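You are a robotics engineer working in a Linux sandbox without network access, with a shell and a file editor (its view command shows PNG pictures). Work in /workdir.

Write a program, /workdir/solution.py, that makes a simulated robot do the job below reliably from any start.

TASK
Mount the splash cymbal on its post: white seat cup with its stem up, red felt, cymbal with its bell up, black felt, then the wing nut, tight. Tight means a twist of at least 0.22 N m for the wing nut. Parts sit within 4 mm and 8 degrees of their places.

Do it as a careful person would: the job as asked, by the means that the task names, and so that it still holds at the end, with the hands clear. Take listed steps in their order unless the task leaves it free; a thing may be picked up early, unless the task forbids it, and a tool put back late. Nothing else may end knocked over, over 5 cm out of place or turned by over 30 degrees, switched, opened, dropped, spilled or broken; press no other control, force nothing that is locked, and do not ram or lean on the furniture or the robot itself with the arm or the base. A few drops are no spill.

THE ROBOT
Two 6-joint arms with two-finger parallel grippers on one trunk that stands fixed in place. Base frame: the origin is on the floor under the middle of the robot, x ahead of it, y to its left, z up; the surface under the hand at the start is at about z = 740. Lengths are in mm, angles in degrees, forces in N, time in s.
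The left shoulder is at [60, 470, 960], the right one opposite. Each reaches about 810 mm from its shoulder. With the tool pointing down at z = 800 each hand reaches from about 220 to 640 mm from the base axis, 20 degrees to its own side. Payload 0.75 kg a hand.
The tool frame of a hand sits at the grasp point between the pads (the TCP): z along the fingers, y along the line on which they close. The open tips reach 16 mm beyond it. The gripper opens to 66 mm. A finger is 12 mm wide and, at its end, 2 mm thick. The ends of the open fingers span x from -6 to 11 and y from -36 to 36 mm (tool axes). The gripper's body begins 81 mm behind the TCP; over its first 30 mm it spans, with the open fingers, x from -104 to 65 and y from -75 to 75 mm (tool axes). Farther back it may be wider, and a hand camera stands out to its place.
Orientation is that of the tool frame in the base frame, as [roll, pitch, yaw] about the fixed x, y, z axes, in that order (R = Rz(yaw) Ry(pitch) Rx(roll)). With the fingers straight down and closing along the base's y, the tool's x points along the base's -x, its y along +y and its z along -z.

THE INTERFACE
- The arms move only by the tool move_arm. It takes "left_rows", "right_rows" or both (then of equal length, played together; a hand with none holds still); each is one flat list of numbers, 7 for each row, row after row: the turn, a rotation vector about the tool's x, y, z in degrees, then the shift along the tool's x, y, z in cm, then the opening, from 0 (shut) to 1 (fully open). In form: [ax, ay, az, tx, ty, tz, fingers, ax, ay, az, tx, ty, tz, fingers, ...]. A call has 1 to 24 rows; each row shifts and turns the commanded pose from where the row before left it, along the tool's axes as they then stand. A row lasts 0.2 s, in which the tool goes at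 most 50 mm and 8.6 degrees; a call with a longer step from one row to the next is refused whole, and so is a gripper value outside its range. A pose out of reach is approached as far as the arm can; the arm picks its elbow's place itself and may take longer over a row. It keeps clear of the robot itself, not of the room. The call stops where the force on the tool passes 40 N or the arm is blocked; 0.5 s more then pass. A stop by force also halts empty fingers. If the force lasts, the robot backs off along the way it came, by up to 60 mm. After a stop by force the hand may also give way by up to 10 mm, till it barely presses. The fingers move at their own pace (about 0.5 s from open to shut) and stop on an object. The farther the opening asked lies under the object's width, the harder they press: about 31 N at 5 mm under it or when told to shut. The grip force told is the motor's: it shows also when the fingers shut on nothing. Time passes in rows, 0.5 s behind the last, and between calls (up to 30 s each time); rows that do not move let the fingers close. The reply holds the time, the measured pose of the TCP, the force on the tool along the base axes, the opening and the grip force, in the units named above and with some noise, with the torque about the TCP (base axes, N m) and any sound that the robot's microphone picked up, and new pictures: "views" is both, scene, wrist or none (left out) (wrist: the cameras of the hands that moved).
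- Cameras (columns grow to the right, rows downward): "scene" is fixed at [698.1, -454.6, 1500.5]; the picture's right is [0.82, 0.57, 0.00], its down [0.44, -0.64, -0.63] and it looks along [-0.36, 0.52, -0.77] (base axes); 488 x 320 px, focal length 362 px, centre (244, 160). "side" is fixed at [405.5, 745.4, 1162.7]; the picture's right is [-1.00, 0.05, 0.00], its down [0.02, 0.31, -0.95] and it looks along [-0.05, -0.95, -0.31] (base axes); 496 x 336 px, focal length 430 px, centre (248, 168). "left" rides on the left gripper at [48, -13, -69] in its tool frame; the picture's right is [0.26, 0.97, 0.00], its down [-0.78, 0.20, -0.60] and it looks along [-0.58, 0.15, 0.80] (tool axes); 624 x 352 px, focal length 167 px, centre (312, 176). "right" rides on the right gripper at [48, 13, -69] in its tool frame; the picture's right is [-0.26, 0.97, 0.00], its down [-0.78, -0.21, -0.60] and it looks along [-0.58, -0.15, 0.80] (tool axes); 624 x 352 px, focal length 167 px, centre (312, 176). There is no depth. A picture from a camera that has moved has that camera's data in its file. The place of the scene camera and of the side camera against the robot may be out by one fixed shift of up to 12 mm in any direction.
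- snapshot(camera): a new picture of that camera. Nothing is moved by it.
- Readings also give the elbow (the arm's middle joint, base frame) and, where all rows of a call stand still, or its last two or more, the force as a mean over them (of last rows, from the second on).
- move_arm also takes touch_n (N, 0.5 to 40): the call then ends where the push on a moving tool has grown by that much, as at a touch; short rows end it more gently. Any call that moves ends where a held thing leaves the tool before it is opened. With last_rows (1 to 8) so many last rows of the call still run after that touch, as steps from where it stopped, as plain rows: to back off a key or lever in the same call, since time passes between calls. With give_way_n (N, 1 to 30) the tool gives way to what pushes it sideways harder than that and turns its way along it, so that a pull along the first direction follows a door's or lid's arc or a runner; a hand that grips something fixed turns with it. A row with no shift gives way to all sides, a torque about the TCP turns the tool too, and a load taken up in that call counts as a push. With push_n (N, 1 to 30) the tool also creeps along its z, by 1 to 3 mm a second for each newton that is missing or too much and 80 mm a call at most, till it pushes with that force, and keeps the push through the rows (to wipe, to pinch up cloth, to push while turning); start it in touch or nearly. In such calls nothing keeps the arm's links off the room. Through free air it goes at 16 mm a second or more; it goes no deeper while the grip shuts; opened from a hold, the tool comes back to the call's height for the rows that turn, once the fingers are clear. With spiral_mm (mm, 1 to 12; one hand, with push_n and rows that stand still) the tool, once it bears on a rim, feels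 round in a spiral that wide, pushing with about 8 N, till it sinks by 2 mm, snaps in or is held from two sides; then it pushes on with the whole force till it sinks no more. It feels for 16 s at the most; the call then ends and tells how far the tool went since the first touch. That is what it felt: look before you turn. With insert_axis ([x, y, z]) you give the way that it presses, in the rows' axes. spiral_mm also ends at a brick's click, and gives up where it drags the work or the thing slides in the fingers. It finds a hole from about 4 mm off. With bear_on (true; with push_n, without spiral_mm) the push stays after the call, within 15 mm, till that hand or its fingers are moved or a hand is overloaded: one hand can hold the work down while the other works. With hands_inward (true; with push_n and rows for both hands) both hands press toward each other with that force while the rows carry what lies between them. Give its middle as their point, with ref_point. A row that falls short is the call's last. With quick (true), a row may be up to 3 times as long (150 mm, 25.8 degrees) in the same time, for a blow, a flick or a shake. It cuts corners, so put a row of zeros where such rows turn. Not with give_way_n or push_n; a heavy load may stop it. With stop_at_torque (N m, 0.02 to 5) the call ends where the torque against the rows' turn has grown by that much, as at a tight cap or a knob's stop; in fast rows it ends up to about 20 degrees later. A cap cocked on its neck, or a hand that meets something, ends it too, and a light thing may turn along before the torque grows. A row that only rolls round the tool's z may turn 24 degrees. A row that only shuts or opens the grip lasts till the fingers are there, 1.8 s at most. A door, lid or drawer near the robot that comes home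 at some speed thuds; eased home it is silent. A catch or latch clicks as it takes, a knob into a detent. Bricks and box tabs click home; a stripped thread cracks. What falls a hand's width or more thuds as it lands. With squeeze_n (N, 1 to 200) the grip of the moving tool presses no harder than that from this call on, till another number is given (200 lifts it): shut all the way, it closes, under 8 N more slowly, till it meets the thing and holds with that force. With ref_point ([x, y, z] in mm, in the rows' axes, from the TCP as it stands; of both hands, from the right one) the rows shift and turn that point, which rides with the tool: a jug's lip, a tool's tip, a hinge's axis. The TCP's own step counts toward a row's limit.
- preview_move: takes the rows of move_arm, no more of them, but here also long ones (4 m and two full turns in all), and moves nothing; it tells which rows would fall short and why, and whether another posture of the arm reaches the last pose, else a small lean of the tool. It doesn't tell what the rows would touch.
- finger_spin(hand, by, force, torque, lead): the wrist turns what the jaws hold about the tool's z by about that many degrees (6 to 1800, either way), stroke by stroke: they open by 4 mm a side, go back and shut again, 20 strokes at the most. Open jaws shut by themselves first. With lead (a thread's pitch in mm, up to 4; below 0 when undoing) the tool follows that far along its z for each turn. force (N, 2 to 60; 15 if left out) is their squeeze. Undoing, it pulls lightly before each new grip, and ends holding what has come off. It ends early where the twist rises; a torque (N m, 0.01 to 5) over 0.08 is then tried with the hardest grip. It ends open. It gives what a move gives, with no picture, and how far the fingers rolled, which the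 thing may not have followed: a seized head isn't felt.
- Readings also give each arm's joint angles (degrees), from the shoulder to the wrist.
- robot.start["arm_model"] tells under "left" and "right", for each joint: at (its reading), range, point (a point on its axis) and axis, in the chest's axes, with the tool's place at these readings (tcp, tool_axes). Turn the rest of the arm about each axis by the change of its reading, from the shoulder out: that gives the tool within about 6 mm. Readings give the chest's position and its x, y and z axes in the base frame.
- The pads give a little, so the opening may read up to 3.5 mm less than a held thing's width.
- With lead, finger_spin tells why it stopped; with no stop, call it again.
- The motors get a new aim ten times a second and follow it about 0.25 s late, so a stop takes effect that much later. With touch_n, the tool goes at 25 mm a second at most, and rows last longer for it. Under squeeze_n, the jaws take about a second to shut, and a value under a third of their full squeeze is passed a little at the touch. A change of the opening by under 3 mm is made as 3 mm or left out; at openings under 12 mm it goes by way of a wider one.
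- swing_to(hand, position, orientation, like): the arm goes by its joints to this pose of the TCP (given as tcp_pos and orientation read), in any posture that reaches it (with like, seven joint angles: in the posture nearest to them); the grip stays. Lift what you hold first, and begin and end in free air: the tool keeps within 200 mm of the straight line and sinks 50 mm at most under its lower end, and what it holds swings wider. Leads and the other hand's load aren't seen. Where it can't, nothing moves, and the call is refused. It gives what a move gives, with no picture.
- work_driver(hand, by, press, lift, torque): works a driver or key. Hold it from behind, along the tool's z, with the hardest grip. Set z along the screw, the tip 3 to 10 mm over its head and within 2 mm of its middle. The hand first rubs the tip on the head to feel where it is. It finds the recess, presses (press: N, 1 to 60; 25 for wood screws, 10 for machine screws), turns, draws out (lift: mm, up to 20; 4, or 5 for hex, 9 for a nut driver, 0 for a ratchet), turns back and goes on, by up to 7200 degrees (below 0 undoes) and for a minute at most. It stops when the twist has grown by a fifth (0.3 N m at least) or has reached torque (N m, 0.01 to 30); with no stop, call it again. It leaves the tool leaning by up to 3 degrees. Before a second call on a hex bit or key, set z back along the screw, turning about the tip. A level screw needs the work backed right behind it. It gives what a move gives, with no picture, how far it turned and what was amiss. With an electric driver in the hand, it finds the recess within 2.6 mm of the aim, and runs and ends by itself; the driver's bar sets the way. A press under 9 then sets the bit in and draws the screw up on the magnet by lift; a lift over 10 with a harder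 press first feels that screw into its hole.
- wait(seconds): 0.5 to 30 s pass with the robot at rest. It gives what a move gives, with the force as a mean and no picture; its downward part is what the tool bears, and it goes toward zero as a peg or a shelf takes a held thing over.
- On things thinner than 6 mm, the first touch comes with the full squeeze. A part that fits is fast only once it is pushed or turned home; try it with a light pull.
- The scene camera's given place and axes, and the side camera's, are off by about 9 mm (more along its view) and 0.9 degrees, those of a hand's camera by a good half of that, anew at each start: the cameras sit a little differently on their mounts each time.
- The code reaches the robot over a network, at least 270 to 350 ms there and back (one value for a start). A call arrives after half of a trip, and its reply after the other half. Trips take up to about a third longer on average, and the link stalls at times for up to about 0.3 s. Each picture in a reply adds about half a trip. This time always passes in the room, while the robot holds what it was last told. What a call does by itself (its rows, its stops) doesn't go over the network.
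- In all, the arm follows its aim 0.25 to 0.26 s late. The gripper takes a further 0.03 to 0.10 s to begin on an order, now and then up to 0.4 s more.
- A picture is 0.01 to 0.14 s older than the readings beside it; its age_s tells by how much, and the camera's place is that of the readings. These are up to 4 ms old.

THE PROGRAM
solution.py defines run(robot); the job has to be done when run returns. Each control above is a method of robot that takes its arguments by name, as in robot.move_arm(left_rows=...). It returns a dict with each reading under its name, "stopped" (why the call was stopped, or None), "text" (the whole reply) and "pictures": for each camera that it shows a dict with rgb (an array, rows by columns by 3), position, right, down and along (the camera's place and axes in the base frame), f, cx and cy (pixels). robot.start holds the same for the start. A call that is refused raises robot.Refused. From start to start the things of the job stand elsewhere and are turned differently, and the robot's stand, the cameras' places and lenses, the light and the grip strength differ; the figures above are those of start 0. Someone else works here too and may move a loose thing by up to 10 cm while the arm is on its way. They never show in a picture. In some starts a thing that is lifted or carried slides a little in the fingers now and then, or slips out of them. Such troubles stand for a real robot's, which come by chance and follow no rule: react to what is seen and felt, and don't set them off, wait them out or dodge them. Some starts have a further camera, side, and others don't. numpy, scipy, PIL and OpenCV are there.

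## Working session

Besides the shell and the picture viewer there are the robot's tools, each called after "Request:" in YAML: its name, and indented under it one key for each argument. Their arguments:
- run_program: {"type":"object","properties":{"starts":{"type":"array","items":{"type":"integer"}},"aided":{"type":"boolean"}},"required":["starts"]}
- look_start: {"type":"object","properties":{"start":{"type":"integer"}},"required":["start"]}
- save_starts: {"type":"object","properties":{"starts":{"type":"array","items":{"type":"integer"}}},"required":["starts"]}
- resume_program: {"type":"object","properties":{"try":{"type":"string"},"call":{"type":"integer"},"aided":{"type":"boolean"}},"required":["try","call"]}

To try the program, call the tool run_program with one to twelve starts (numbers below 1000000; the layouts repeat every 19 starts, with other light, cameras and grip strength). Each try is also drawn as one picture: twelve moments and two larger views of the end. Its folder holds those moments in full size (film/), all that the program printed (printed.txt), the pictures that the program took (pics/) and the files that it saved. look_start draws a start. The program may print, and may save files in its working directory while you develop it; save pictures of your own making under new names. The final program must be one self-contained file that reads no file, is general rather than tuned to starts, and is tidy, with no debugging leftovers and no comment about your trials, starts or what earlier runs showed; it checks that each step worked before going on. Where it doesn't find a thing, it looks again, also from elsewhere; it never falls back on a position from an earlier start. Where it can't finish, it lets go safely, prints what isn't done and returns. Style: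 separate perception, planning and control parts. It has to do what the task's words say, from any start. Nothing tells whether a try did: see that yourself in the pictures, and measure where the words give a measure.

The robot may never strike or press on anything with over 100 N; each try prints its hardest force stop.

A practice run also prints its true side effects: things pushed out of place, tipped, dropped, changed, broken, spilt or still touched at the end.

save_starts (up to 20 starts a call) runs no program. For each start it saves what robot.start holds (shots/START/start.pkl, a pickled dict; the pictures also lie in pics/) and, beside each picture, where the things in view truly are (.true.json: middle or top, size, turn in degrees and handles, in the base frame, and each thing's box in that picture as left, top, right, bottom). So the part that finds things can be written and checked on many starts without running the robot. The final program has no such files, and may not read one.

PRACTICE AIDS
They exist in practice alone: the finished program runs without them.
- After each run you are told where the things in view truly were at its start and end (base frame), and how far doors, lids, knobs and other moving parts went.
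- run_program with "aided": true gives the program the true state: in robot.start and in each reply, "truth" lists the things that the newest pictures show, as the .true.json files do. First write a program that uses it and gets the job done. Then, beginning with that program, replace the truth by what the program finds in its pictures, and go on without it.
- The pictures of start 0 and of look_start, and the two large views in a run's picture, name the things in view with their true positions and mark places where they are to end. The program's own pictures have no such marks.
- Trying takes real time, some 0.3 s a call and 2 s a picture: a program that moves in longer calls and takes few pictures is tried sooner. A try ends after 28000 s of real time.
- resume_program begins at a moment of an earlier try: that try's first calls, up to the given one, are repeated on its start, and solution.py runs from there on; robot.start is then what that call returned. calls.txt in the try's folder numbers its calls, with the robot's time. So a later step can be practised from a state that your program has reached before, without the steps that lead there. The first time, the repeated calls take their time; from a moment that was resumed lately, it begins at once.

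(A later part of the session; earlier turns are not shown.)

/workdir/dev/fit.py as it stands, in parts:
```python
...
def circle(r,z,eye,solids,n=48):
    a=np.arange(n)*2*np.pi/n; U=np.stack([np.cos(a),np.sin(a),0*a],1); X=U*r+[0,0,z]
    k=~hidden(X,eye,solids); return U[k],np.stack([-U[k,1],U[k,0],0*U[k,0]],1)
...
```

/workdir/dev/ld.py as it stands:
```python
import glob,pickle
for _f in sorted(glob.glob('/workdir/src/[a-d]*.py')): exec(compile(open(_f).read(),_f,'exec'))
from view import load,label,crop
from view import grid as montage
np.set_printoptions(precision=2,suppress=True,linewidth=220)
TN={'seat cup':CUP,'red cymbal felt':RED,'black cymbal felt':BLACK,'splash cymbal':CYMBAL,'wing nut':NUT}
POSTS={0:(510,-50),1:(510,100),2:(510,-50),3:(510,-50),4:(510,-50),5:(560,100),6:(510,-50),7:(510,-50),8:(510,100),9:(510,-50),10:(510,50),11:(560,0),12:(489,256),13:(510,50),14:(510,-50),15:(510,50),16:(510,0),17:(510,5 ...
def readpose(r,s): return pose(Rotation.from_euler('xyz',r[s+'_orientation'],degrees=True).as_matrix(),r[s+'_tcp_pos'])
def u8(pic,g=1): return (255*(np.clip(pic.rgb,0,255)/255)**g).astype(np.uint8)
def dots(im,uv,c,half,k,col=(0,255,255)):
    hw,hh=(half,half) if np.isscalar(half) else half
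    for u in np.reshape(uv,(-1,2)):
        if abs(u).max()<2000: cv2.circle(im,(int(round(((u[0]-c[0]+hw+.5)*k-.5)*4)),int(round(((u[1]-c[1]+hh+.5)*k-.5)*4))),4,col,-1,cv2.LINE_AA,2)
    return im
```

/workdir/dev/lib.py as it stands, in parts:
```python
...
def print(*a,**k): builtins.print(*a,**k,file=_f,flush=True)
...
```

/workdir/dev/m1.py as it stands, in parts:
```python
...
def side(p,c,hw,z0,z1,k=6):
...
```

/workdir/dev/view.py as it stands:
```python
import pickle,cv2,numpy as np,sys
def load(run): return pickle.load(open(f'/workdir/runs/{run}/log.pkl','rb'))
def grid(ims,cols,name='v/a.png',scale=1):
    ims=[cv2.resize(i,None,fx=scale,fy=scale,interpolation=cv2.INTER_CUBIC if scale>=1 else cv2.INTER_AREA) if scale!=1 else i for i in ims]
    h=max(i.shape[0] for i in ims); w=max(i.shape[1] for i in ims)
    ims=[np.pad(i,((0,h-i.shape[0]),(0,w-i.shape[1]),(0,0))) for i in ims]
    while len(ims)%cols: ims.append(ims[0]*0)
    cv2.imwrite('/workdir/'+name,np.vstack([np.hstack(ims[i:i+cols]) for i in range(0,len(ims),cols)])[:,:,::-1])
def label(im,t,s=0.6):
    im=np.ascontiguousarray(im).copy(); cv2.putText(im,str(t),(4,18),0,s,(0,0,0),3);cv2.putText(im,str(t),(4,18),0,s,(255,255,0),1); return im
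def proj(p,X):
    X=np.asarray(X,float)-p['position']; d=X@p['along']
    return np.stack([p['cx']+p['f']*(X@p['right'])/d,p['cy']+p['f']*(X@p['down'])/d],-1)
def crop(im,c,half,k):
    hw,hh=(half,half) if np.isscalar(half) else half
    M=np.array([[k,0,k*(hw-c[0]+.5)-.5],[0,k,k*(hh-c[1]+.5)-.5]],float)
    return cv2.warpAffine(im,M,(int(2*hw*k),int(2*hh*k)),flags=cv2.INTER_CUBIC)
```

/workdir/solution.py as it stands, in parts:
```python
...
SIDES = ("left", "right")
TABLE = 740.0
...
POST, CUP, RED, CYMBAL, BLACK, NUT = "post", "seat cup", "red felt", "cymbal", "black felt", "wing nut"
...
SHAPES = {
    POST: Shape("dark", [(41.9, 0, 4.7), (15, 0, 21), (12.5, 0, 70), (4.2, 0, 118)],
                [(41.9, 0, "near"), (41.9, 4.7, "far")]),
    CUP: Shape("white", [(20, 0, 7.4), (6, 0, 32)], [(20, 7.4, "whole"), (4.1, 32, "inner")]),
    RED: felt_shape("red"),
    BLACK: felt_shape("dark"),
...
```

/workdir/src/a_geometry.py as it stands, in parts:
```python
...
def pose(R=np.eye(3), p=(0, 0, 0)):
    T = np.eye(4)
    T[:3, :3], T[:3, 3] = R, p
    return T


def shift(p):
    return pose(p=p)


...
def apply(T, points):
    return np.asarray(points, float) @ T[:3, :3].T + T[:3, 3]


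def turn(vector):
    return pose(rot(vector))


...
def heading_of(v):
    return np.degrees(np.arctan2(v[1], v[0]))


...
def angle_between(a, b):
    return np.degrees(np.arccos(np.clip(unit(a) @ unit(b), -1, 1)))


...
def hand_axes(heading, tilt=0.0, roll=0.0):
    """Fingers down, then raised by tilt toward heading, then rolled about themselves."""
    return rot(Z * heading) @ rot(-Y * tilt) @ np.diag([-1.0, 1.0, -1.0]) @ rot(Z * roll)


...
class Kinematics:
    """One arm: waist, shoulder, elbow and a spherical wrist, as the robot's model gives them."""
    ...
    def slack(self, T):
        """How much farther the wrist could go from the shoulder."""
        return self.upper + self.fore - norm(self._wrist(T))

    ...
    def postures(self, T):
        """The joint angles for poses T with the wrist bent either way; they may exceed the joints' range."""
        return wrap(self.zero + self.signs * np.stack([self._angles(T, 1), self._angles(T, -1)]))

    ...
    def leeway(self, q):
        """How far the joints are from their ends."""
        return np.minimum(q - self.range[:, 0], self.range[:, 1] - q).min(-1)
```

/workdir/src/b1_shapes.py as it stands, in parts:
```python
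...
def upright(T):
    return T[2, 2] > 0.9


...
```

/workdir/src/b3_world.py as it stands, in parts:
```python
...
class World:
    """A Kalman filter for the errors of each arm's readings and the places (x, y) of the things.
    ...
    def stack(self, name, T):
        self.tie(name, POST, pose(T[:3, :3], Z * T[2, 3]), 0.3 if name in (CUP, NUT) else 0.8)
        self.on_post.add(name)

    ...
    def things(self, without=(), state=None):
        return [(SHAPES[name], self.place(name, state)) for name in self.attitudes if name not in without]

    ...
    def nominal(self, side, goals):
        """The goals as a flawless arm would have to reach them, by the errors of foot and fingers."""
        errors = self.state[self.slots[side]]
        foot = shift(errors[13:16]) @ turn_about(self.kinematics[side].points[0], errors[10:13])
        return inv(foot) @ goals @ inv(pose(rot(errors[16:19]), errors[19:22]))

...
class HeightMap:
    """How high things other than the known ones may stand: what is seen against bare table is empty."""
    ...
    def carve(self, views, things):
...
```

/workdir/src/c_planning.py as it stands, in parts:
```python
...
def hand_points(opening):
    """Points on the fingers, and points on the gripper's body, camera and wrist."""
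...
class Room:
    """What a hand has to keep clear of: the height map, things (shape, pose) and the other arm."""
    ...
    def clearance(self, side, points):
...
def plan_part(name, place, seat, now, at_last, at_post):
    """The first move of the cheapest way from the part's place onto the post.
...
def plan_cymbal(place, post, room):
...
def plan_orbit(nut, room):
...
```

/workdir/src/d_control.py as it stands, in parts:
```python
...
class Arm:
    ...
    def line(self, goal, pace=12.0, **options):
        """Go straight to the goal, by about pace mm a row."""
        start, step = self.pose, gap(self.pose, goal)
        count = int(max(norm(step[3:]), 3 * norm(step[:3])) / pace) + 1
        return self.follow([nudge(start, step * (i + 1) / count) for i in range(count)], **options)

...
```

```bash
cd /workdir; cat dev/harness.py dev/prim.py; cat dev/e15.py dev/e14.py dev/e13.py
```

```text
# ---- dev harness
import pickle, builtins, traceback
np.set_printoptions(precision=2,suppress=True,linewidth=220)
_f=open('dev.txt','w')
def dbg(*a,**k): builtins.print(*a,**k,file=_f,flush=True)
TN={'seat cup':CUP,'red cymbal felt':RED,'black cymbal felt':BLACK,'splash cymbal':CYMBAL,'wing nut':NUT}
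POSTS={0:(510,-50),1:(510,100),2:(510,-50),3:(510,-50),4:(510,-50),5:(560,100),6:(510,-50),7:(510,-50),8:(510,100),9:(510,-50),10:(510,50),11:(560,0),12:(489,256),13:(510,50),14:(510,-50),15:(510,50),16:(510,0),17:(510,50),18:(510,50)}
import os
START=int(os.getcwd().split('start')[-1]) if 'start' in os.getcwd() else 0
PICS=[]
class Spy:
    def __init__(s,robot): s.r=robot; s.start=robot.start; s.Refused=robot.Refused; s.n=0; s.t=0; s.truth={}; s.calls=[]; s._tr(robot.start)
    def _tr(s,r):
        for t in r.get('truth') or []: s.truth[TN.get(t['name'],t['name'])]=t
    def __getattr__(s,name):
        def f(**k):
            r=getattr(s.r,name)(**k); s.n+=1; s.t=r.get('t',s.t); s._tr(r); s.last=r
            s.calls.append((name,k,{a:b for a,b in r.items() if a!='pictures'}))
            extra=[l for l in r.get('text','').split('\n') if l and not l.startswith(('left_','right_','t:','chest','picture','left joints','right joints','stops so far','stopped in'))]
            if name not in('snapshot',) and (extra or r.get('stopped')): dbg('   #',s.n,name,r.get('stopped'),extra)
            return r
        return f
    def tr(s,name):
        t=s.truth[name]; return f"{name}: c{t['centre']} yaw {t['yaw']} tilt {t['tilt']} z{t['foot_top_z']}"
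def show(a,tag='',goal=None):
    dbg(f"#{a.robot.n} t{a.robot.t:.1f}",tag,a.side[0],'p',a.pose[:3,3],*(('miss',gap(goal,a.pose)) if goal is not None else ()),'F',a.force,'M',a.torque,'op',a.opening,'aim-q',a.aim+a.sag-a.q,'sag',a.sag[1:3],'q',a.q.round())
def mask(p,T,opening):
    for h in FINGER_HULLS:
        for f in both_fingers(h,opening): p.cover(apply(T,f))
def look(a,tag='',held=None):
    W=a.world; p=a.photograph(); p.pose=a.pose@W.mount[a.side]; mask(p,a.pose,a.opening)
    if held is not None: p.cover(apply(a.pose@held[1],SHAPES[held[0]].hull()),4)
    T0=a.pose; there=W.observe(p,a.side,a.read,a.q)
    dbg('  look',len(PICS),tag,gap(T0,a.pose),''.join(k[0].upper() if v else k[0] for k,v in there.items()))
    PICS.append(dict(tag=tag,rgb=p.rgb.astype(np.uint8),pose=p.pose,f=p.f,centre=p.centre,tool=a.pose,opening=a.opening,places=dict(W.places()),held=held,truth=dict(a.robot.truth),n=a.robot.n))
    return p
def snap(robot,cam,tag=''):
    if cam in robot.start['pictures']:
        p=Picture(robot.snapshot(camera=cam)['pictures'][cam]); dbg('  snap',len(PICS),tag)
        PICS.append(dict(tag=tag,rgb=p.rgb.astype(np.uint8),pose=p.pose,f=p.f,centre=p.centre,truth=dict(robot.truth),n=robot.n))
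def setup(robot):
    S=robot.start
    K={s:Kinematics(S['arm_model'][s],np.array([0,0,960.])) for s in SIDES}; W=World(K)
    A={s:Arm(robot,s,W) for s in SIDES}
    for s in SIDES:
        p=Picture(S['pictures'][s]); T,sh=find_fingers(p,A[s].read,A[s].opening); W.mount[s]=inv(T)@p.pose; dbg(s,W.mount[s][:3,3],sh)
    for n in SHAPES: W.put(n,np.array(POSTS[START%19] if n==POST else robot.truth[n]['centre'],float),8 if n==POST else 1.0)
    return W,A
def head(a,p): return heading_of(np.asarray(p)-a.kinematics.shoulder)
def goto(a,T):
    q=min([q for q in a.kinematics.postures(T) if a.kinematics.leeway(q)>3],key=lambda q:abs(q[3]))
    a.swing(a.joints_for(T,q))
def park(a): goto(a,pose(hand_axes(0),[330,380 if a.side=='left' else -380,1080]))
def refresh(robot,W,name):
    W.put(name,np.array(robot.truth[name]['centre'],float),2.0)
def run(robot):
    robot=Spy(robot)
    try: experiment(robot)
    except Exception: dbg(traceback.format_exc())
    finally: pickle.dump(dict(pics=PICS,calls=robot.calls,start=robot.start),open('log.pkl','wb'))
TIP=np.array([3.2,0,16]); GRIP=np.array([3.2,0,13])
def tilt_for(a,p,roll=0,margin=14,lo=8):
    for t in range(lo,60):
        R=hand_axes(head(a,p),t,roll)
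        if a.kinematics.slack(pose(R,p-R@GRIP))>margin: return t
def held_fit(a,name,held,tag=''):
    p=look(a,tag,(name,held)); p.free[:]=1; mask(p,a.pose,a.opening)
    T,share=fit_pose(p,lambda T:visible_outline(p,name,T),a.pose@held,a.pose@held,[3,3,.1,2,2,2],(5,3,2,1.5))
    dbg('  held',name,gap(a.pose@held,T),round(share,2),'at',T[:3,3],'axis',T[:3,2]*57.3,a.robot.tr(name)); PICS[-1]['fit']=(name,T)
    return inv(a.pose)@T
def pick(a,name):
    W=a.world; refresh(a.robot,W,name); c=W.place(name)[:3,3]
    t=max(tilt_for(a,c+[0,0,40]),tilt_for(a,W.place(POST)[:3,3]+[0,0,135])); R=hand_axes(head(a,c),t); dbg('tilt',t)
    h=(1.2 if name==CUP else 2.5)+3*np.cos(np.radians(t))+4.85*np.sin(np.radians(t))
    at=lambda up: pose(R,W.place(name)[:3,3]+[0,0,h+up]-R@GRIP)
    a.grip(62); a.swing(a.joints_for(shift(-30*direction(head(a,c)))@at(150))); a.line(at(45)); look(a,'pre'); a.line(at(15),pace=6); look(a,'pre')
    a.line(at(0),pace=4,free=False); show(a,'down',at(0)); T=a.pose
    a.grip(0,squeeze_n=200 if name==CUP else SQ); show(a,'grip',at(0))
    held=inv(T)@W.place(name); held[1,3]-=apply(held,[0,0,h])[1]; W.standing.discard(name)
    a.line(shift([0,0,40])@a.pose); show(a,'lift'); held=held_fit(a,name,held,'lift')
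    if a.opening<10:
        a.grip(60); a.line(up(a.pose,100)); look(a); return pick(a,name)
    a.line(shift([0,0,100]-30*direction(head(a,c)))@a.pose)
    return held,t
def over(a,held,R0,z,off=(0,0)):
    ax=R0@held[:3,2]; R=rot(np.degrees(np.cross(ax,Z)))@R0
    return pose(R,a.world.place(POST)[:3,3]+[*off,z]-R@held[:3,3])
def where(a,held): return (a.pose@held)[:3,3]-a.world.place(POST)[:3,3]
def survey(A):
    l,r=A['left'],A['right']
    for p,t in (([350,150,1000],10),([430,50,950],20)):
        park(r) if t==10 else None
        T=pose(hand_axes(head(l,p),t),p); goto(l,T); look(l)
    park(l)
    for p,t in (([400,-100,980],10),([430,0,950],20)):
        T=pose(hand_axes(head(r,p),t),p); goto(r,T); look(r)
def survey(A):
    l,r=A['left'],A['right']; park(r)
    for a,s in ((l,1),(r,-1)):
        for p,t,ro in (([350,150*s,1000],10,0),([430,50*s,950],20,0),([440,60*s,960],20,110),([440,60*s,960],20,-110),([430,50*s,930],20,0)):
            T=pose(hand_axes(head(a,p),t,ro),p); goto(a,T); look(a)
        if s==1: park(l)
def retreat(a,name):
    a.grip(60); show(a,'open'); look(a,'open'); dbg(a.robot.tr(name))
    T=a.pose; a.line(pose(T[:3,:3],np.r_[T[:2,3]-15*direction(head(a,T[:3,3]))[:2],TABLE+160])); look(a,'clear'); dbg(a.robot.tr(name))
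    a.line(shift(-60*direction(head(a,T[:3,3])))@a.pose)
def nut_truth(robot):
    t=robot.truth[NUT]; c=np.array(t['centre'],float)
    if t['tilt']>45:
        z=direction(t['yaw']-90); x=direction(t['yaw']); c[2]=TABLE+10.5
        return pose(np.c_[x,np.cross(z,x),z],c-12.5*z)
    return pose(rot(Z*t['yaw']),c-12.5*Z)
def gpose(R,p,G=GRIP): return pose(R,p-R@G)
def up(T,h): return shift([0,0,h])@T
def stand_up(a,spot,h2,a1=35,a2=48):
    robot=a.robot; N=nut_truth(robot); G=np.array([3.2,0,11])
    T=gpose(hand_axes(heading_of(-N[:3,2]),a1,180),apply(N,[0,0,20.5]),G)
    a.grip(64); goto(a,up(T,150)); a.line(up(T,50)); look(a,'nut'); a.line(up(T,20),pace=6); look(a,'nut')
    a.line(T,pace=4); show(a,'down',T); a.grip(0,squeeze_n=200); show(a,'grip'); look(a,'grip'); dbg(robot.tr(NUT))
    held=inv(a.pose)@N
    a.line(up(T,150)); look(a,'lift'); dbg(robot.tr(NUT))
    if a.opening<10: return stand_up(a,spot,h2) if robot.truth[NUT]['tilt']>45 else None
    T=gpose(hand_axes(h2,a2,0),np.r_[spot,TABLE+21.5],G)
    goto(a,up(T,120)); a.line(up(T,20)); look(a,'pre'); dbg(robot.tr(NUT))
    a.line(T,pace=3,free=False); show(a,'set',T); look(a,'set'); dbg(robot.tr(NUT))
    a.grip(64); look(a,'open'); dbg(robot.tr(NUT)); a.line(up(T,50)); look(a,'clear'); dbg(robot.tr(NUT)); a.line(up(T,130))
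def take_nut(a,tilt,h):
    robot=a.robot; N=nut_truth(robot); h=h+wrap(heading_of(N[:3,0])-h,180)
    T=gpose(hand_axes(h,tilt),apply(N,[0,0,8]))
    a.grip(45); goto(a,up(T,130)); a.line(up(T,30)); look(a,'nut2')
    a.line(T,pace=4); show(a,'down',T); held=inv(a.pose)@N; held[1,3]-=apply(held,[0,0,8])[1]
    a.grip(0,squeeze_n=200); show(a,'grip'); look(a,'grip'); dbg(robot.tr(NUT))
    a.line(up(T,160)); look(a,'lift'); dbg(robot.tr(NUT),(a.pose@held)[:3,3])
    return held

def mount_ring(a,name,seat):
    W=a.world; held,t=pick(a,name); R0=hand_axes(head(a,W.place(POST)[:3,3]),t)
    a.swing(a.joints_for(over(a,held,R0,150))); a.line(over(a,held,R0,132),pace=6); held=held_fit(a,name,held,'over')
    a.line(over(a,held,R0,122),pace=3); show(a,'near'); dbg('   w',where(a,held))
    for z in ((114,) if name==CUP else (107,))+(98,seat+1):
        a.line(over(a,held,R0,z),pace=3,free=False); show(a,'down'); dbg('   w',where(a,held))
        if where(a,held)[2]>z+2.5:
            if name==CUP: a.seek(5,4); show(a,'spiral'); dbg('   w',where(a,held))
            break
    retreat(a,name)
def cymbal_truth(robot,a):
    t=robot.truth[CYMBAL]; f=unit(np.r_[a.pose[:2,2],0]); R=rot(np.cross(Z,f)*t['tilt'])
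    return pose(R,np.array(t['centre'])-10*R[:,2])
def mount_cymbal(l,r,depth=45):
    robot=l.robot; W=l.world; refresh(robot,W,CYMBAL)
    c=W.place(CYMBAL)[:3,3]; T=pose(hand_axes(head(l,c),10),c+[0,0,120]); goto(l,T); look(l)
    d=direction(-90)
    def at(rad,z,pitch=21):
        R=hand_axes(-90,90-pitch,-90); return pose(R,np.r_[W.place(CYMBAL)[:2,3],TABLE+z]-rad*d-R@TIP)
    l.grip(32)
    goto(l,at(110,160)); l.line(at(100,70)); look(l)
    l.line(at(88,48),pace=5); show(l,'pre',at(88,48)); look(l)
    l.line(at(depth,47.5),pace=5); show(l,'in',at(depth,47.5)); look(l); dbg(robot.tr(CYMBAL))
    W.standing.discard(CYMBAL)
    l.grip(0,squeeze_n=8); show(l,'grip'); look(l,'cg'); dbg(robot.tr(CYMBAL))
    l.line(at(depth,68,8),pace=3,free=False); show(l,'lift'); look(l,'cl'); dbg(robot.tr(CYMBAL))
    l.grip(0,squeeze_n=200); show(l,'grip'); look(l,'cl'); dbg(robot.tr(CYMBAL))
    l.line(at(depth,160,0),pace=6); show(l,'lift'); look(l,'cl'); dbg(robot.tr(CYMBAL)); held=inv(l.pose)@cymbal_truth(robot,l); dbg(held[:3,3])
    P=W.place(POST)[:3,3]; h=-70
    def on(z,off=(0,0)):
        R=hand_axes(h,90,-90); return pose(R,P+[*off,z]-R@apply(held,[0,0,19]))
    hole=lambda: apply(l.pose@held,[0,0,19])-P
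    l.line(on(160),pace=15); l.line(on(128),pace=6); look(l,'co'); dbg(robot.tr(CYMBAL)); held=inv(l.pose)@cymbal_truth(robot,l); dbg(held[:3,3],hole())
    goto(r,pose(hand_axes(head(r,P),25),P+[0,0,150]-110*direction(head(r,P)))); look(r,'cr')
    for z in (121,108,100,94):
        l.line(on(z),pace=3,free=z>105); show(l,'down'); dbg('   w',hole()); look(l,'cd'); look(r,'cr'); dbg(robot.tr(CYMBAL))
    l.grip(48); show(l,'open'); look(r,'cr'); dbg(robot.tr(CYMBAL))
    l.line(shift(-50*direction(h))@l.pose,pace=6); look(r,'cr'); dbg(robot.tr(CYMBAL)); look(l,'cl')
    l.line(up(l.pose,120)); park(l)
SQ=4
def experiment(robot):
    W,A=setup(robot); l,r=A['left'],A['right']
    for c in ('scene','side'): snap(robot,c,c)
    for a in (l,r): look(a,'start')
    park(r)
    for a,s in ((l,1),(r,-1)):
        for p,ro in (([340,260*s,1030],0),([380,60*s,1030],0),([400,60*s,1030],100),([400,60*s,1030],-100),([350,-60*s,1000],0)):
            T=pose(hand_axes(0,0,ro),p); goto(a,T); look(a,'survey')
        if s==1: park(l)
    c=np.array(robot.truth[NUT]['centre'],float); a=min(A.values(),key=lambda a:norm(c-a.kinematics.shoulder))
    if a is l: park(r)
    h=head(a,c)
    for z,back,t,dh in ((180,60,12,0),(130,40,12,0),(125,0,25,20)):
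        p=c+[0,0,z]-back*direction(h); t=max(t,tilt_for(a,p)); goto(a,pose(hand_axes(h+dh,t),p)); look(a,'nut')
    goto(a,pose(hand_axes(h,t),c+[0,0,230]-80*direction(h)))
class Bare(Arm):
    def __init__(s,robot,side,W,start):
        s.robot,s.side,s.world=robot,side,W; s.kinematics=W.kinematics[side]; s._note(robot.start); s.sag=np.array([0,1.4,.3,0,0,0]); s.aim=s.q-s.sag; s.fingers=s.opening/66
def rho_of(a): return a.q[5]*a.kinematics.signs[5]
def experiment(robot):
    S=pickle.load(open('/workdir/runs/020_start29/log.pkl','rb'))['start']
    K={s:Kinematics(S['arm_model'][s],np.array([0,0,960.])) for s in SIDES}; W=World(K); a=Bare(robot,'left',W,S)
    def yaw(): robot.snapshot(camera='left'); return robot.truth[NUT]['yaw']
    a.relax(); T0=a.pose; h=head(a,T0[:3,3]); dbg('=====',h)
    for k in range(4):
        rho=wrap(h+90-(yaw()+90)+60,180)-60
        a.roll(rho-rho_of(a)); a.grip(0,squeeze_n=200); out=[]; dbg('shut',a.opening,a.pose[:3,3]-T0[:3,3])
        for i in range(24):
            ok=a.roll(5,pace=2.5); M=a.torque@a.pose[:3,2]
            out.append('%d/%d:%.2f(%.1f)%.0f%s'%(rho_of(a),yaw(),M,(a.aim[5]+a.sag[5]-a.q[5])*a.kinematics.signs[5],a.opening,'' if ok else '!'))
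            if M<-1.0: break
        dbg(' '.join(out)); dbg(a.pose[:3,3]-T0[:3,3],robot.tr(NUT))
        a.relax(); a.grip(66)
        if M<-1.0: break
def stack_all(robot):
    W,A=setup(robot); l,r=A['left'],A['right']; survey(A); a=r
    mount_ring(r,CUP,70); mount_ring(r,RED,77.5)
    mount_cymbal(l,r)
    r.line(up(r.pose,60)); mount_ring(r,BLACK,91)
    stand_up(a,[400,-60],100)
    held=take_nut(a,31,10)
    P=W.place(POST)[:3,3]; h=head(a,P); R=hand_axes(h,31)
    a.swing(a.joints_for(over(a,held,R,150)))
    a.line(over(a,held,R,130),pace=6); look(a,'over'); dbg(robot.tr(NUT),where(a,held))
    a.line(over(a,held,R,121),pace=3); show(a,'near'); dbg('   w',where(a,held))
    a.line(over(a,held,R,113),pace=2,free=False); show(a,'touch'); dbg('   w',where(a,held)); look(a,'touch'); dbg(robot.tr(NUT))
    a.seek(5,4); show(a,'spiral'); dbg('   w',where(a,held)); look(a,'spiral'); dbg(robot.tr(NUT))
    a.grip(66); look(a,'open'); dbg(robot.tr(NUT))
    W.standing.discard(POST)
    return W,A
def hover(a,goal,learn=True):
    q=a.joints_for(goal)
    if learn: a.sag+=0.4*np.clip(a.q-q,-.5,.5)*[0,1,1,0,1,0]
    if norm(gap(a.pose,goal)[3:])>1.5: a.line(goal,pace=4,free=False)
    a._play([q-a.sag])
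def experiment(robot):
    W,A=stack_all(robot); a=A[WHO]; P=W.place(POST)[:3,3]; h=head(a,P); dbg('=====')
    t=next(t for t in range(8,50) if a.kinematics.slack(gpose(hand_axes(h,t),P+[0,0,122],np.array([0,0,16])))>22); dbg('tilt',t)
    R=hand_axes(h,t)
    fork=lambda z,rho: pose(R@rot(Z*rho),P+[0,0,z+13]-R@[0,0,16-3])
    z=111.5; rho=wrap(h+90-(robot.truth[NUT]['yaw']+80),180)
    if WHO=='left':
        r=A['right']; r.line(up(r.pose,70)); park(r); goto(a,up(fork(z,rho),70)); a.grip(66)
    a.line(fork(z,rho),pace=3); hover(a,fork(z,rho),False)
    def st(tag):
        T=a.pose; d=apply(T,[0,0,13])-P; M=a.torque+np.cross(T[:3,3]-P,a.force)/1000; u=direction(h); v=direction(h+90); n=robot.truth[NUT]
        dbg(tag,f'#{robot.n} t{robot.t}','off %.1f %.1f %.1f'%(d@u,d@v,d[2]-z-13),'q7 %.1f lag %.2f'%(rho_of(a),(a.aim[5]+a.sag[5]-a.q[5])*a.kinematics.signs[5]),'F %.1f %.1f %.1f'%(a.force@u,a.force@v,a.force[2]),'Mtool %.2f Mrod %.2f'%(a.torque@T[:3,2],M[2]),'op',a.opening,'nut',n['yaw'],n['foot_top_z'][0]-TABLE,n['tilt'])
    for i in range(12):
        a.grip(25); ok=a.roll(145-rho_of(a),pace=15,stop_at_torque=0.3); look(a,'end'); st('stroke %d'%i)
        a.roll(-10); a.grip(66); a.roll(-80-rho_of(a)); z=max(103,z-0.625)
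        hover(a,fork(z-3,-80))
    for k in range(4):
        look(a,'o'); rho=wrap(h+90-(robot.truth[NUT]['yaw']+90)+60,180)-60
        a.roll(rho-rho_of(a)); hover(a,fork(z-3,rho)); a.grip(0,squeeze_n=200); st('shut'); out=[]
        for i in range(24):
            ok=a.roll(5,pace=2.5); look(a,'t'); M=a.torque@a.pose[:3,2]
            out.append('%d/%d:%.2f(%.1f)%.0f%s'%(rho_of(a),robot.truth[NUT]['yaw'],M,(a.aim[5]+a.sag[5]-a.q[5])*a.kinematics.signs[5],a.opening,'' if ok else '!'))
            if M<-1.0: break
        dbg(' '.join(out)); st('end')
        a.relax(); a.grip(66)
        if M<-1.0: break
    a.roll(-15); a.grip(66)
    a.line(up(a.pose,50)); look(a,'clear'); [dbg(robot.tr(n)) for n in (CUP,RED,CYMBAL,BLACK,NUT)]
WHO='left'
def rho_of(a): return a.q[5]*a.kinematics.signs[5]
```

```bash
cd /workdir/dev; ls /tmp/w*.pkl | wc -l; cat > pl.py <<'EOF'
from ld import *
import time,sys
def world(s):
    w=pickle.load(open(f'/tmp/w{s}.pkl','rb'))
    K={k:Kinematics(w['model'][k],np.array([0,0,960.])) for k in SIDES}; W=World(K); W.state,W.covariance,W.attitudes=w['state'],w['cov'],w['att']
    M=HeightMap(); M.heights=w['heights']; M.carve([],W.things())
    park={k:min(K[k].postures(pose(hand_axes(0),[330,380*sg,1080])),key=lambda q:abs(q[3])) for k,sg in zip(SIDES,(1,-1))}
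    return W,M,park,w['mounts']
def desc(m):
    if m is None: return 'NONE'
    T=m.start@m.grasp.hand; G=m.goal@m.grasp.hand
    return f"{m.grasp.side[0]} {m.cost:.1f} t{angle_between(T[:3,2],-Z):.0f} w{m.grasp.width:.0f} "+('mount' if m.mounts else f"->{m.goal[:2,3].round()} {'up' if upright(m.goal) else 'lie'} t{angle_between(G[:3,2],-Z):.0f}")
if __name__=='__main__':
  for s in eval(sys.argv[1]):
    W,M,park,mounts=world(s); t0=time.time(); out=[]
    if RED not in W.attitudes: print(s,'no red'); continue
    P=W.place(POST)
    for n in PARTS:
        seat=shift([*P[:2,3],TABLE+SEATS[n]])
        if n==CYMBAL:
            g=plan_cymbal(W.place(n),P[:3,3],Room(W,M,W.things([CYMBAL,REST,POST,*W.on_post]),park)); out.append(f'cym {g.side[0]} {g.cost:.1f} r{g.roll} {g.taking}>{g.placing}')
        else:
            place=W.place(n)
            for k in range(3):
                now=Room(W,M,W.things([n]),park); atp=Room(W,M,W.things([n,POST,*W.on_post]),park)
                m=plan_part(n,place,seat,now,now,atp); out.append(f'{n[:3]} '+desc(m))
                if m is None or m.mounts: break
                place=m.goal if not upright(m.goal) else shift([*m.goal[:2,3],TABLE])@turn(Z*heading_of(m.goal[:3,0]))
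        W.stack(n,seat)
    c,o=plan_orbit(shift([*P[:2,3],TABLE+105])[:3,3],Room(W,M,W.things([POST,*W.on_post]),park))
    print(s%19,P[:2,3].round(),' | '.join(out),f'| orb {o.side[0]} {c:.1f} t{o.tilt} {o.middle:.0f}±{o.span}',f'{time.time()-t0:.0f}s',flush=True)
EOF
export OMP_NUM_THREADS=1; python pl.py 'range(38,57)'
```

```text
19
38 no red
1 [515.  98.] sea l 0.2 t20 w37 mount | red l 2.1 t45 w33 mount | cym l 3.4 r90 -40>-50 | bla r 5.8 t45 w33 mount | win r 13.3 t18 w46 ->[398. -60.] lie t18 | win r 5.8 t38 w46 ->[353.  -1.] up t42 | win l 0.3 t20 w20 mount | orb l 1.0 t38 -29±48 3s
2 [515. -53.] sea r 0.4 t22 w37 mount | red r 0.5 t20 w33 mount | cym l 5.0 r-90 -70>-50 | bla r 0.7 t34 w33 mount | win r 107.5 t46 w46 ->[ 311. -212.] up t34 | win r 0.3 t20 w20 mount | orb r -1.7 t35 43±48 2s
3 [510. -47.] sea r 0.5 t28 w37 mount | red r 0.9 t30 w33 mount | cym l 4.4 r-90 -70>-50 | bla r 82.6 t34 w33 mount | win r 11.3 t36 w46 ->[ 394. -219.] lie t36 | win r 5.8 t34 w46 ->[325. -77.] up t46 | win r 0.3 t22 w20 mount | orb r -1.6 t35 43±48 3s
4 [512. -57.] sea l 3.2 t40 w37 mount | red r 3.3 t30 w33 mount | cym l 4.7 r90 -50>-50 | bla r 0.3 t20 w33 mount | win r 91.9 t34 w46 ->[ 384. -212.] up t46 | win r 0.3 t20 w20 mount | orb r -2.1 t29 42±48 2s
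5 [558. 100.] sea l 0.6 t30 w37 mount | red r 7.4 t30 w33 ->[325.   0.] up t30 | red l 0.5 t20 w33 mount | cym l 2.7 r-90 -40>-40 | bla l 0.8 t28 w33 mount | win l 108.5 t0 w13 ->[367. 123.] lie t0 | win l 5.8 t34 w46 ->[368. 136.] up t46 | win l 0.3 t20 w20 mount | orb l 2.2 t38 -37±48 3s
6 [512. -56.] sea r 0.6 t30 w37 mount | red r 0.4 t22 w33 mount | cym l 4.6 r-90 -60>-50 | bla r 0.4 t22 w33 mount | win r 6.5 t46 w46 ->[ 312. -223.] up t34 | win r 0.3 t22 w20 mount | orb r -1.9 t32 43±48 2s
7 [519. -53.] sea r 0.9 t20 w37 mount | red r 22.8 t45 w33 mount | cym l 5.1 r90 -60>-50 | bla r 0.3 t22 w33 mount | win r 11.3 t0 w46 ->[ 337. -108.] lie t0 | win r 5.8 t34 w46 ->[ 340. -122.] up t46 | win r 0.3 t22 w20 mount | orb r -1.8 t32 42±48 3s
8 [517.  98.] sea l 125.7 t40 w37 mount | red r 5.6 t22 w33 ->[310.   0.] up t22 | red l 0.2 t20 w33 mount | cym l 2.7 r90 -60>-60 | bla l 93.3 t34 w33 mount | win l 11.8 t18 w46 ->[352.  12.] lie t18 | win r 5.9 t34 w46 ->[353.  -1.] up t46 | win l 0.3 t20 w20 mount | orb l 1.8 t35 -39±48 4s
9 [512. -50.] sea r 0.5 t22 w37 mount | red r 0.4 t22 w33 mount | cym l 4.1 r-90 -60>-50 | bla r 2.5 t34 w33 mount | win r 26.0 t18 w13 ->[ 310. -198.] lie t18 | win r 5.8 t38 w46 ->[ 353. -271.] up t42 | win r 0.3 t22 w20 mount | orb r -1.9 t32 43±48 3s
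10 [515.  48.] sea r 5.1 t34 w37 mount | red r 2.7 t40 w33 mount | cym l 2.9 r90 -70>-60 | bla r 1.8 t40 w33 mount | win r 6.8 t34 w46 ->[325.  -2.] up t46 | win l 1.0 t28 w20 mount | orb l 1.4 t41 -33±48 2s
11 [571.  -0.] sea r 2.7 t40 w37 mount | red r 2.3 t40 w33 mount | cym l 9.2 r90 -30>-20 | bla r 1.8 t40 w33 mount | win l 17.1 t18 w46 ->[307. -12.] lie t18 | win l 7.5 t34 w46 ->[385.  77.] up t46 | win l 2.0 t45 w20 mount | orb r 2.7 t47 43±36 3s
12 [469. 258.] sea l 0.3 t20 w37 mount | red l 2.1 t22 w33 mount | cym l 46.6 r-90 70>50 | bla l 0.3 t20 w33 mount | win r 1303.8 t22 w20 ->[385.   0.] up t22 | win l 0.3 t20 w20 mount | orb l 1.5 t23 -7±36 1s
13 [510.  47.] sea l 0.9 t30 w37 mount | red r 2.5 t40 w33 mount | cym l 2.6 r90 -60>-50 | bla r 1.7 t40 w33 mount | win r 12.0 t18 w46 ->[ 304. -109.] lie t18 | win r 6.5 t34 w46 ->[325.  -2.] up t46 | win l 0.8 t28 w20 mount | orb l 0.5 t41 -33±48 3s
14 [511. -56.] sea r 2.9 t30 w37 mount | red l 56.0 t10 w33 ->[310. -30.] up t10 | red r 0.3 t22 w33 mount | cym l 5.0 r-90 -60>-50 | bla r 0.5 t28 w33 mount | win r 6.2 t46 w46 ->[ 312. -212.] up t34 | win r 0.3 t20 w20 mount | orb r -1.9 t32 43±48 2s
15 [516.  50.] sea l 0.6 t28 w37 mount | red l 1.0 t30 w33 mount | cym l 2.4 r90 -50>-50 | bla r 1.8 t40 w33 mount | win r 8.9 t34 w46 ->[353. -61.] up t46 | win l 1.1 t28 w20 mount | orb l 0.1 t35 -43±48 2s
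16 [511.  -0.] sea l 1.0 t34 w37 mount | red r 0.8 t34 w33 mount | cym l 3.1 r90 -50>-50 | bla r 0.8 t34 w33 mount | win r 13.2 t34 w13 ->[ 370. -122.] lie t34 | win r 6.2 t42 w46 ->[ 327. -239.] up t38 | win r 0.7 t34 w20 mount | orb r -0.4 t38 46±36 3s
17 [510.  49.] sea r 11.3 t34 w37 mount | red l 1.5 t28 w33 mount | cym l 2.4 r90 -50>-50 | bla r 1.8 t40 w33 mount | win r 13.6 t36 w13 ->[ 398. -120.] lie t36 | win r 6.3 t34 w46 ->[325.  -2.] up t46 | win l 0.7 t28 w20 mount | orb l 0.5 t32 -33±48 3s
18 [511.  51.] sea l 5.8 t10 w37 mount | red r 2.2 t40 w33 mount | cym l 2.5 r90 -50>-50 | bla r 4.8 t40 w33 mount | win r 13.4 t18 w13 ->[ 398. -120.] lie t18 | win r 6.4 t34 w46 ->[325.  -2.] up t46 | win l 0.7 t28 w20 mount | orb l 0.6 t38 -33±48 3s
```

```bash
cd /workdir/dev; cat > pl2.py <<'EOF'
from pl import *
def why(room,side,T,opening):
    arm=room.world.kinematics[side]; P=room.world.nominal(side,T[None]); q=arm.postures(P)[:,0]
    f,b=hand_points(opening); pts=apply(T,np.vstack([f,b])); c=room.clearance(side,pts); h=room.height_map.clearance(pts)
    return f"slack {arm.slack(P)[0]:.0f} lee {arm.leeway(q).round()} q5 {q[:,4].round()} fing {c[:len(f)].min():.0f}(map {h[:len(f)].min():.0f}) body {c[len(f):].min():.0f}(map {h[len(f):].min():.0f}) tab {pts[len(f):,2].min()-TABLE:.0f} hd {heading_of(T[:3,2]):.0f}"
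ims=[]
for s,n in ((40,NUT),(41,BLACK),(42,NUT),(43,NUT),(45,RED),(46,CUP),(46,BLACK),(47,NUT),(52,RED)):
    W,M,park,mounts=world(s); P=W.place(POST)
    for k in PARTS[:PARTS.index(n)]: W.stack(k,shift([*P[:2,3],TABLE+SEATS[k]]))
    seat=shift([*P[:2,3],TABLE+SEATS[n]])
    now=Room(W,M,W.things([n]),park); atp=Room(W,M,W.things([n,POST,*W.on_post]),park)
    m=plan_part(n,W.place(n),seat,now,now,atp); T=m.start@m.grasp.hand
    print(s%19,n,W.place(n)[:2,3].round(),desc(m),why(now,m.grasp.side,T,m.grasp.opening))
    W2,_,_,_=world(s); now2=Room(W2,M,W2.things([n]),park); m2=plan_part(n,W2.place(n),seat,now2,now2,atp); print('   before:',desc(m2),why(now2,m2.grasp.side,m2.start@m2.grasp.hand,m2.grasp.opening))
    H=M.heights; k=4
    im=cv2.applyColorMap((255*np.sqrt(H/280)).astype(np.uint8),cv2.COLORMAP_VIRIDIS)[...,::-1]; im=np.ascontiguousarray(cv2.resize(im,None,fx=k,fy=k,interpolation=0))
    px=lambda p: tuple(map(int,((np.array(p[:2])-[117,-723])/6*k)[::-1]))
    for nn in W2.attitudes: cv2.circle(im,px(apply(W2.place(nn),SHAPES[nn].middle)),int(SHAPES[nn].radius/6*k),{NUT:(0,255,255),RED:(255,0,0),BLACK:(0,0,0),CUP:(255,255,255)}.get(nn,(255,200,0)),1)
    N=W2.place(NUT); cv2.line(im,px(N[:3,3]),px(apply(N,[0,0,40])),(0,255,255),1)
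    cv2.circle(im,px(P[:3,3]),int(76/6*k),(255,200,0),1)
    for p in apply(T,np.vstack(hand_points(m.grasp.opening))): cv2.circle(im,px(p),1,(255,0,255),-1)
    ims.append(label(np.ascontiguousarray(im[::-1,::-1][40:,170:790]),f'{s%19} {n}'))
montage(ims,3)
EOF
export OMP_NUM_THREADS=1; python pl2.py
```

```text
2 wing nut [624. -94.] r 107.5 t46 w46 ->[ 311. -212.] up t34 slack 93 lee [15. 15.] q5 [ 6. -6.] fing -51(map 15) body -31(map 3) tab 13 hd 29
   before: r 91.2 t42 w46 ->[ 310. -257.] up t38 slack 83 lee [15. 14.] q5 [ 12. -12.] fing 2(map 9) body 2(map 3) tab 19 hd 29
3 black felt [ 583. -124.] r 82.6 t34 w33 mount slack 29 lee [4. 4.] q5 [ 59. -59.] fing -3(map -3) body -3(map -3) tab 30 hd 90
   before: r 18.6 t30 w33 mount slack 78 lee [16. 16.] q5 [ 30. -30.] fing 9(map 35) body 4(map 27) tab 35 hd 15
4 wing nut [411. -51.] r 91.9 t34 w46 ->[ 384. -212.] up t46 slack 27 lee [4. 4.] q5 [ 83. -83.] fing -47(map 88) body -24(map 46) tab 27 hd 144
   before: r 16.3 t18 w13 ->[ 398. -165.] lie t18 slack 121 lee [27. -3.] q5 [ 34. -34.] fing 19(map 153) body 8(map 96) tab 57 hd 54
5 wing nut [565. 171.] l 108.5 t0 w13 ->[367. 123.] lie t0 slack 16 lee [ 4. -5.] q5 [ 77. -76.] fing -37(map 21) body -4(map -3) tab 73 hd 20
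   before: l 81.5 t18 w13 ->[319. 139.] lie t18 slack 84 lee [20.  5.] q5 [ 42. -42.] fing 11(map 39) body 1(map 9) tab 69 hd -53
7 red felt [ 595. -131.] r 22.8 t45 w33 mount slack 106 lee [18. 18.] q5 [ 17. -17.] fing 4(map 41) body 4(map 15) tab 14 hd 15
   before: r 12.7 t40 w33 mount slack 94 lee [18. 18.] q5 [ 20. -20.] fing 10(map 39) body 5(map 5) tab 21 hd 15
8 seat cup [610.  31.] l 125.7 t40 w37 mount slack 28 lee [4. 4.] q5 [ 28. -28.] fing -3(map -3) body -5(map -3) tab 20 hd -45
   before: l 125.7 t40 w37 mount slack 28 lee [4. 4.] q5 [ 28. -28.] fing -3(map -3) body -5(map -3) tab 20 hd -45
8 black felt [545. 186.] l 93.3 t34 w33 mount slack 25 lee [4. 4.] q5 [ 80. -80.] fing -32(map 9) body -51(map -3) tab 30 hd 60
   before: l 43.9 t10 w33 mount slack 74 lee [19.  2.] q5 [ 52. -52.] fing 6(map 51) body 2(map 3) tab 73 hd 0
9 wing nut [ 477. -155.] r 26.0 t18 w13 ->[ 310. -198.] lie t18 slack 143 lee [30. -2.] q5 [ 31. -31.] fing 3(map 123) body 17(map 57) tab 57 hd 33
   before: r 13.8 t36 w46 ->[ 394. -189.] lie t36 slack 78 lee [16. 16.] q5 [ 67. -67.] fing 23(map 81) body 17(map 33) tab 28 hd 123
14 red felt [536.  76.] l 56.0 t10 w33 ->[310. -30.] up t10 slack 25 lee [ 7. -0.] q5 [ 64. -64.] fing 11(map 39) body 3(map 3) tab 73 hd -15
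   before: l 56.0 t10 w33 ->[310. -30.] up t10 slack 25 lee [ 7. -0.] q5 [ 64. -64.] fing 11(map 39) body 3(map 3) tab 73 hd -15
```

View /workdir/v/a.png

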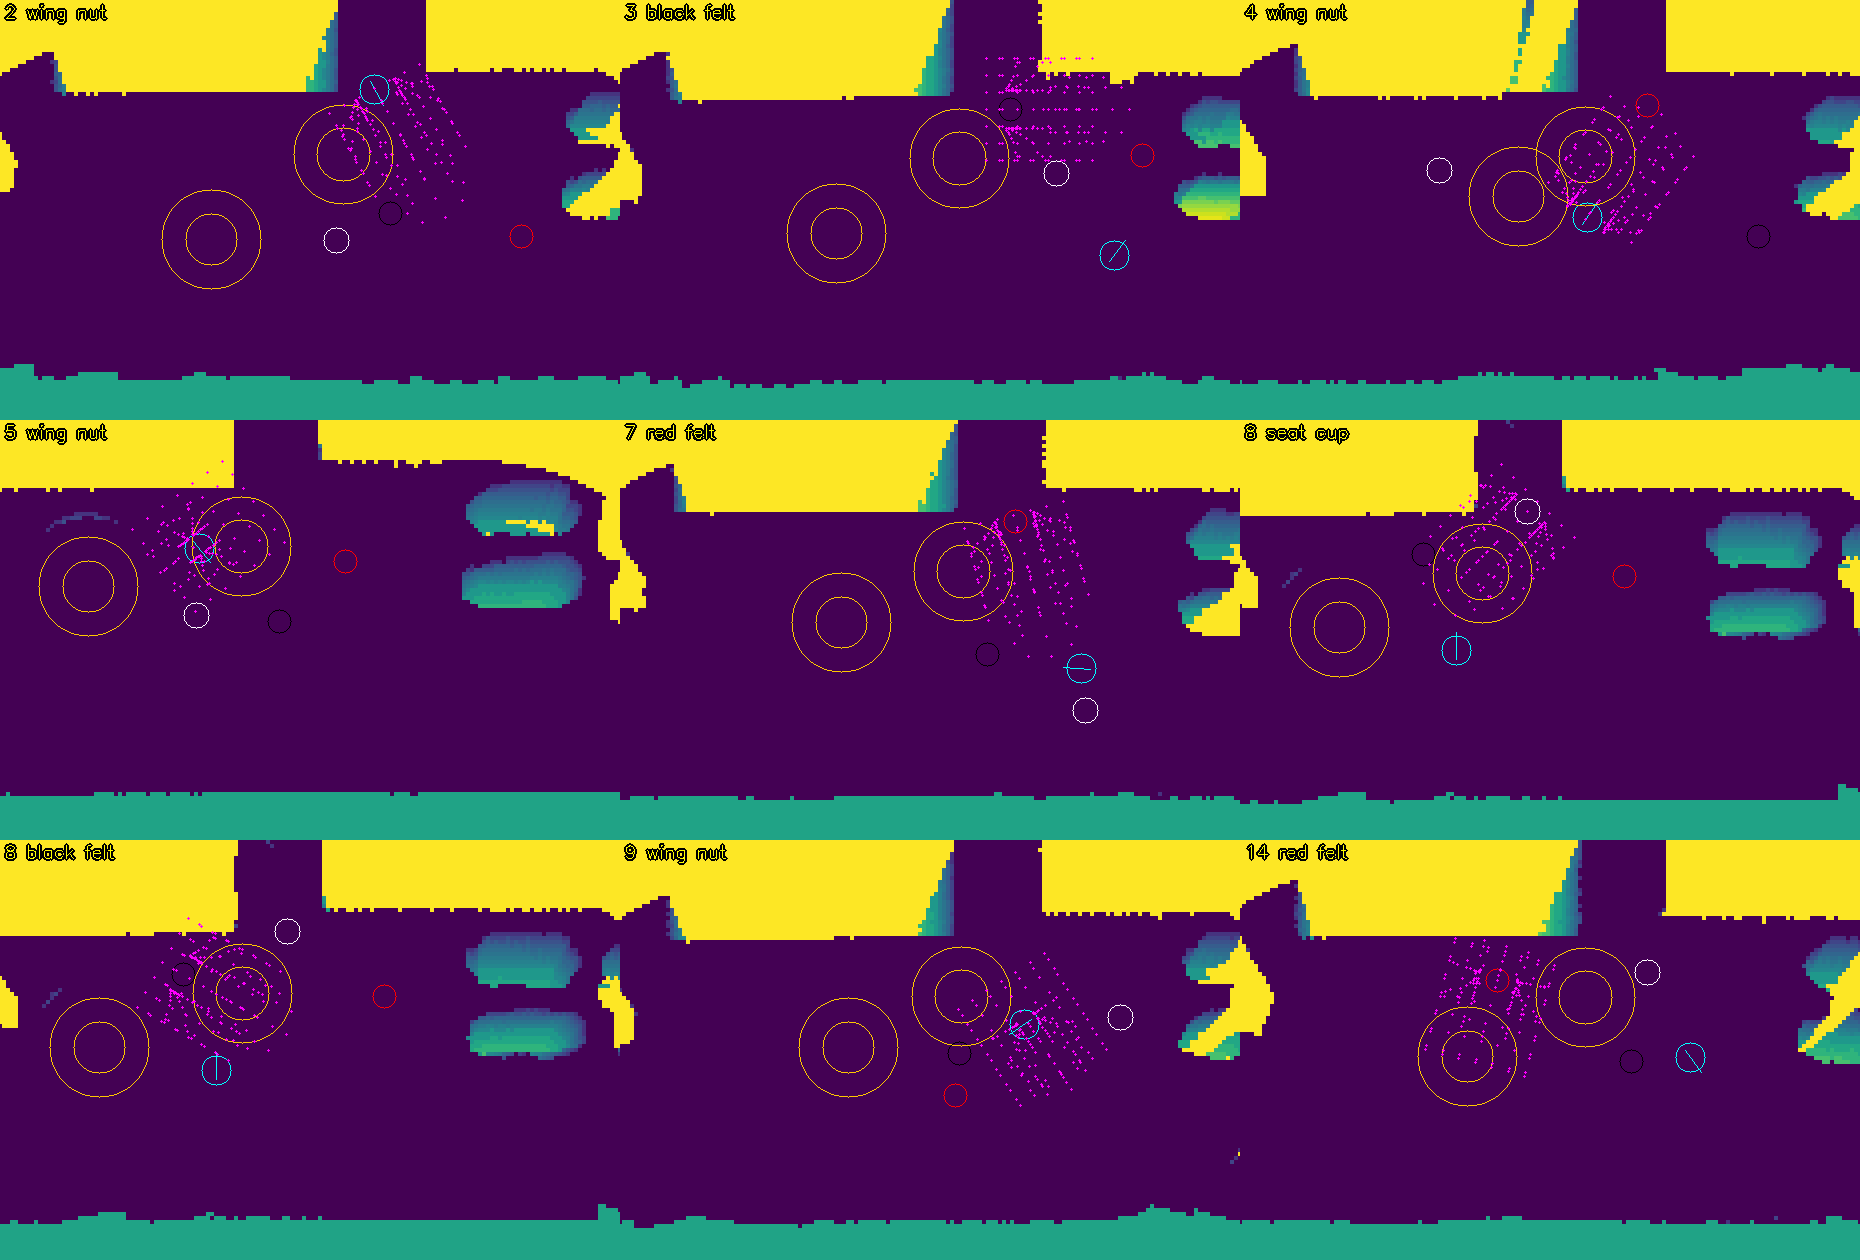

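```bash
cd /workdir; ls runs; ls runs/020_start29/film | head -20; ls runs/023_start38; python -c "
import cv2,glob
for f in sorted(glob.glob('runs/020_start29/film/*'))[:3]: print(f,cv2.imread(f).shape)
"
```

```text
002_start0
003_start0
003_start10
003_start6
004_start10
005_start5
006_start0
007_start0
008_start0
009_start10
010_start10
011_start10
012_start10
013_start10
014_start29
015_start10
016_start29
017_start29
018_start29
019_start29
020_start29
021_start29
022_start29
023_start38
023_start39
023_start40
023_start41
023_start42
023_start43
023_start44
023_start45
023_start46
023_start47
024_start48
024_start49
024_start50
024_start51
024_start52
024_start53
024_start54
024_start55
024_start56
00_0s.png
01_25s.png
02_57s.png
03_90s.png
04_113s.png
05_143s.png
06_188s.png
07_233s.png
08_300s.png
09_378s.png
10_490s.png
11_587s.png
calls.txt
dev.txt
film
film.png
log.pkl
pics
printed.txt
solution.py
runs/020_start29/film/00_0s.png (400, 640, 3)
runs/020_start29/film/01_25s.png (400, 640, 3)
runs/020_start29/film/02_57s.png (400, 640, 3)
```

```bash
cd /workdir; python -c "
import cv2,glob,numpy as np
fs=sorted(glob.glob('runs/020_start29/film/*'))
ims=[cv2.resize(cv2.imread(fs[i])[20:330,90:550],None,fx=2,fy=2,interpolation=cv2.INTER_CUBIC) for i in (0,2,4,7)]
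cv2.imwrite('v/a.png',np.vstack([np.hstack(ims[:2]),np.hstack(ims[2:])]))
"
```

```text
(no output)
```

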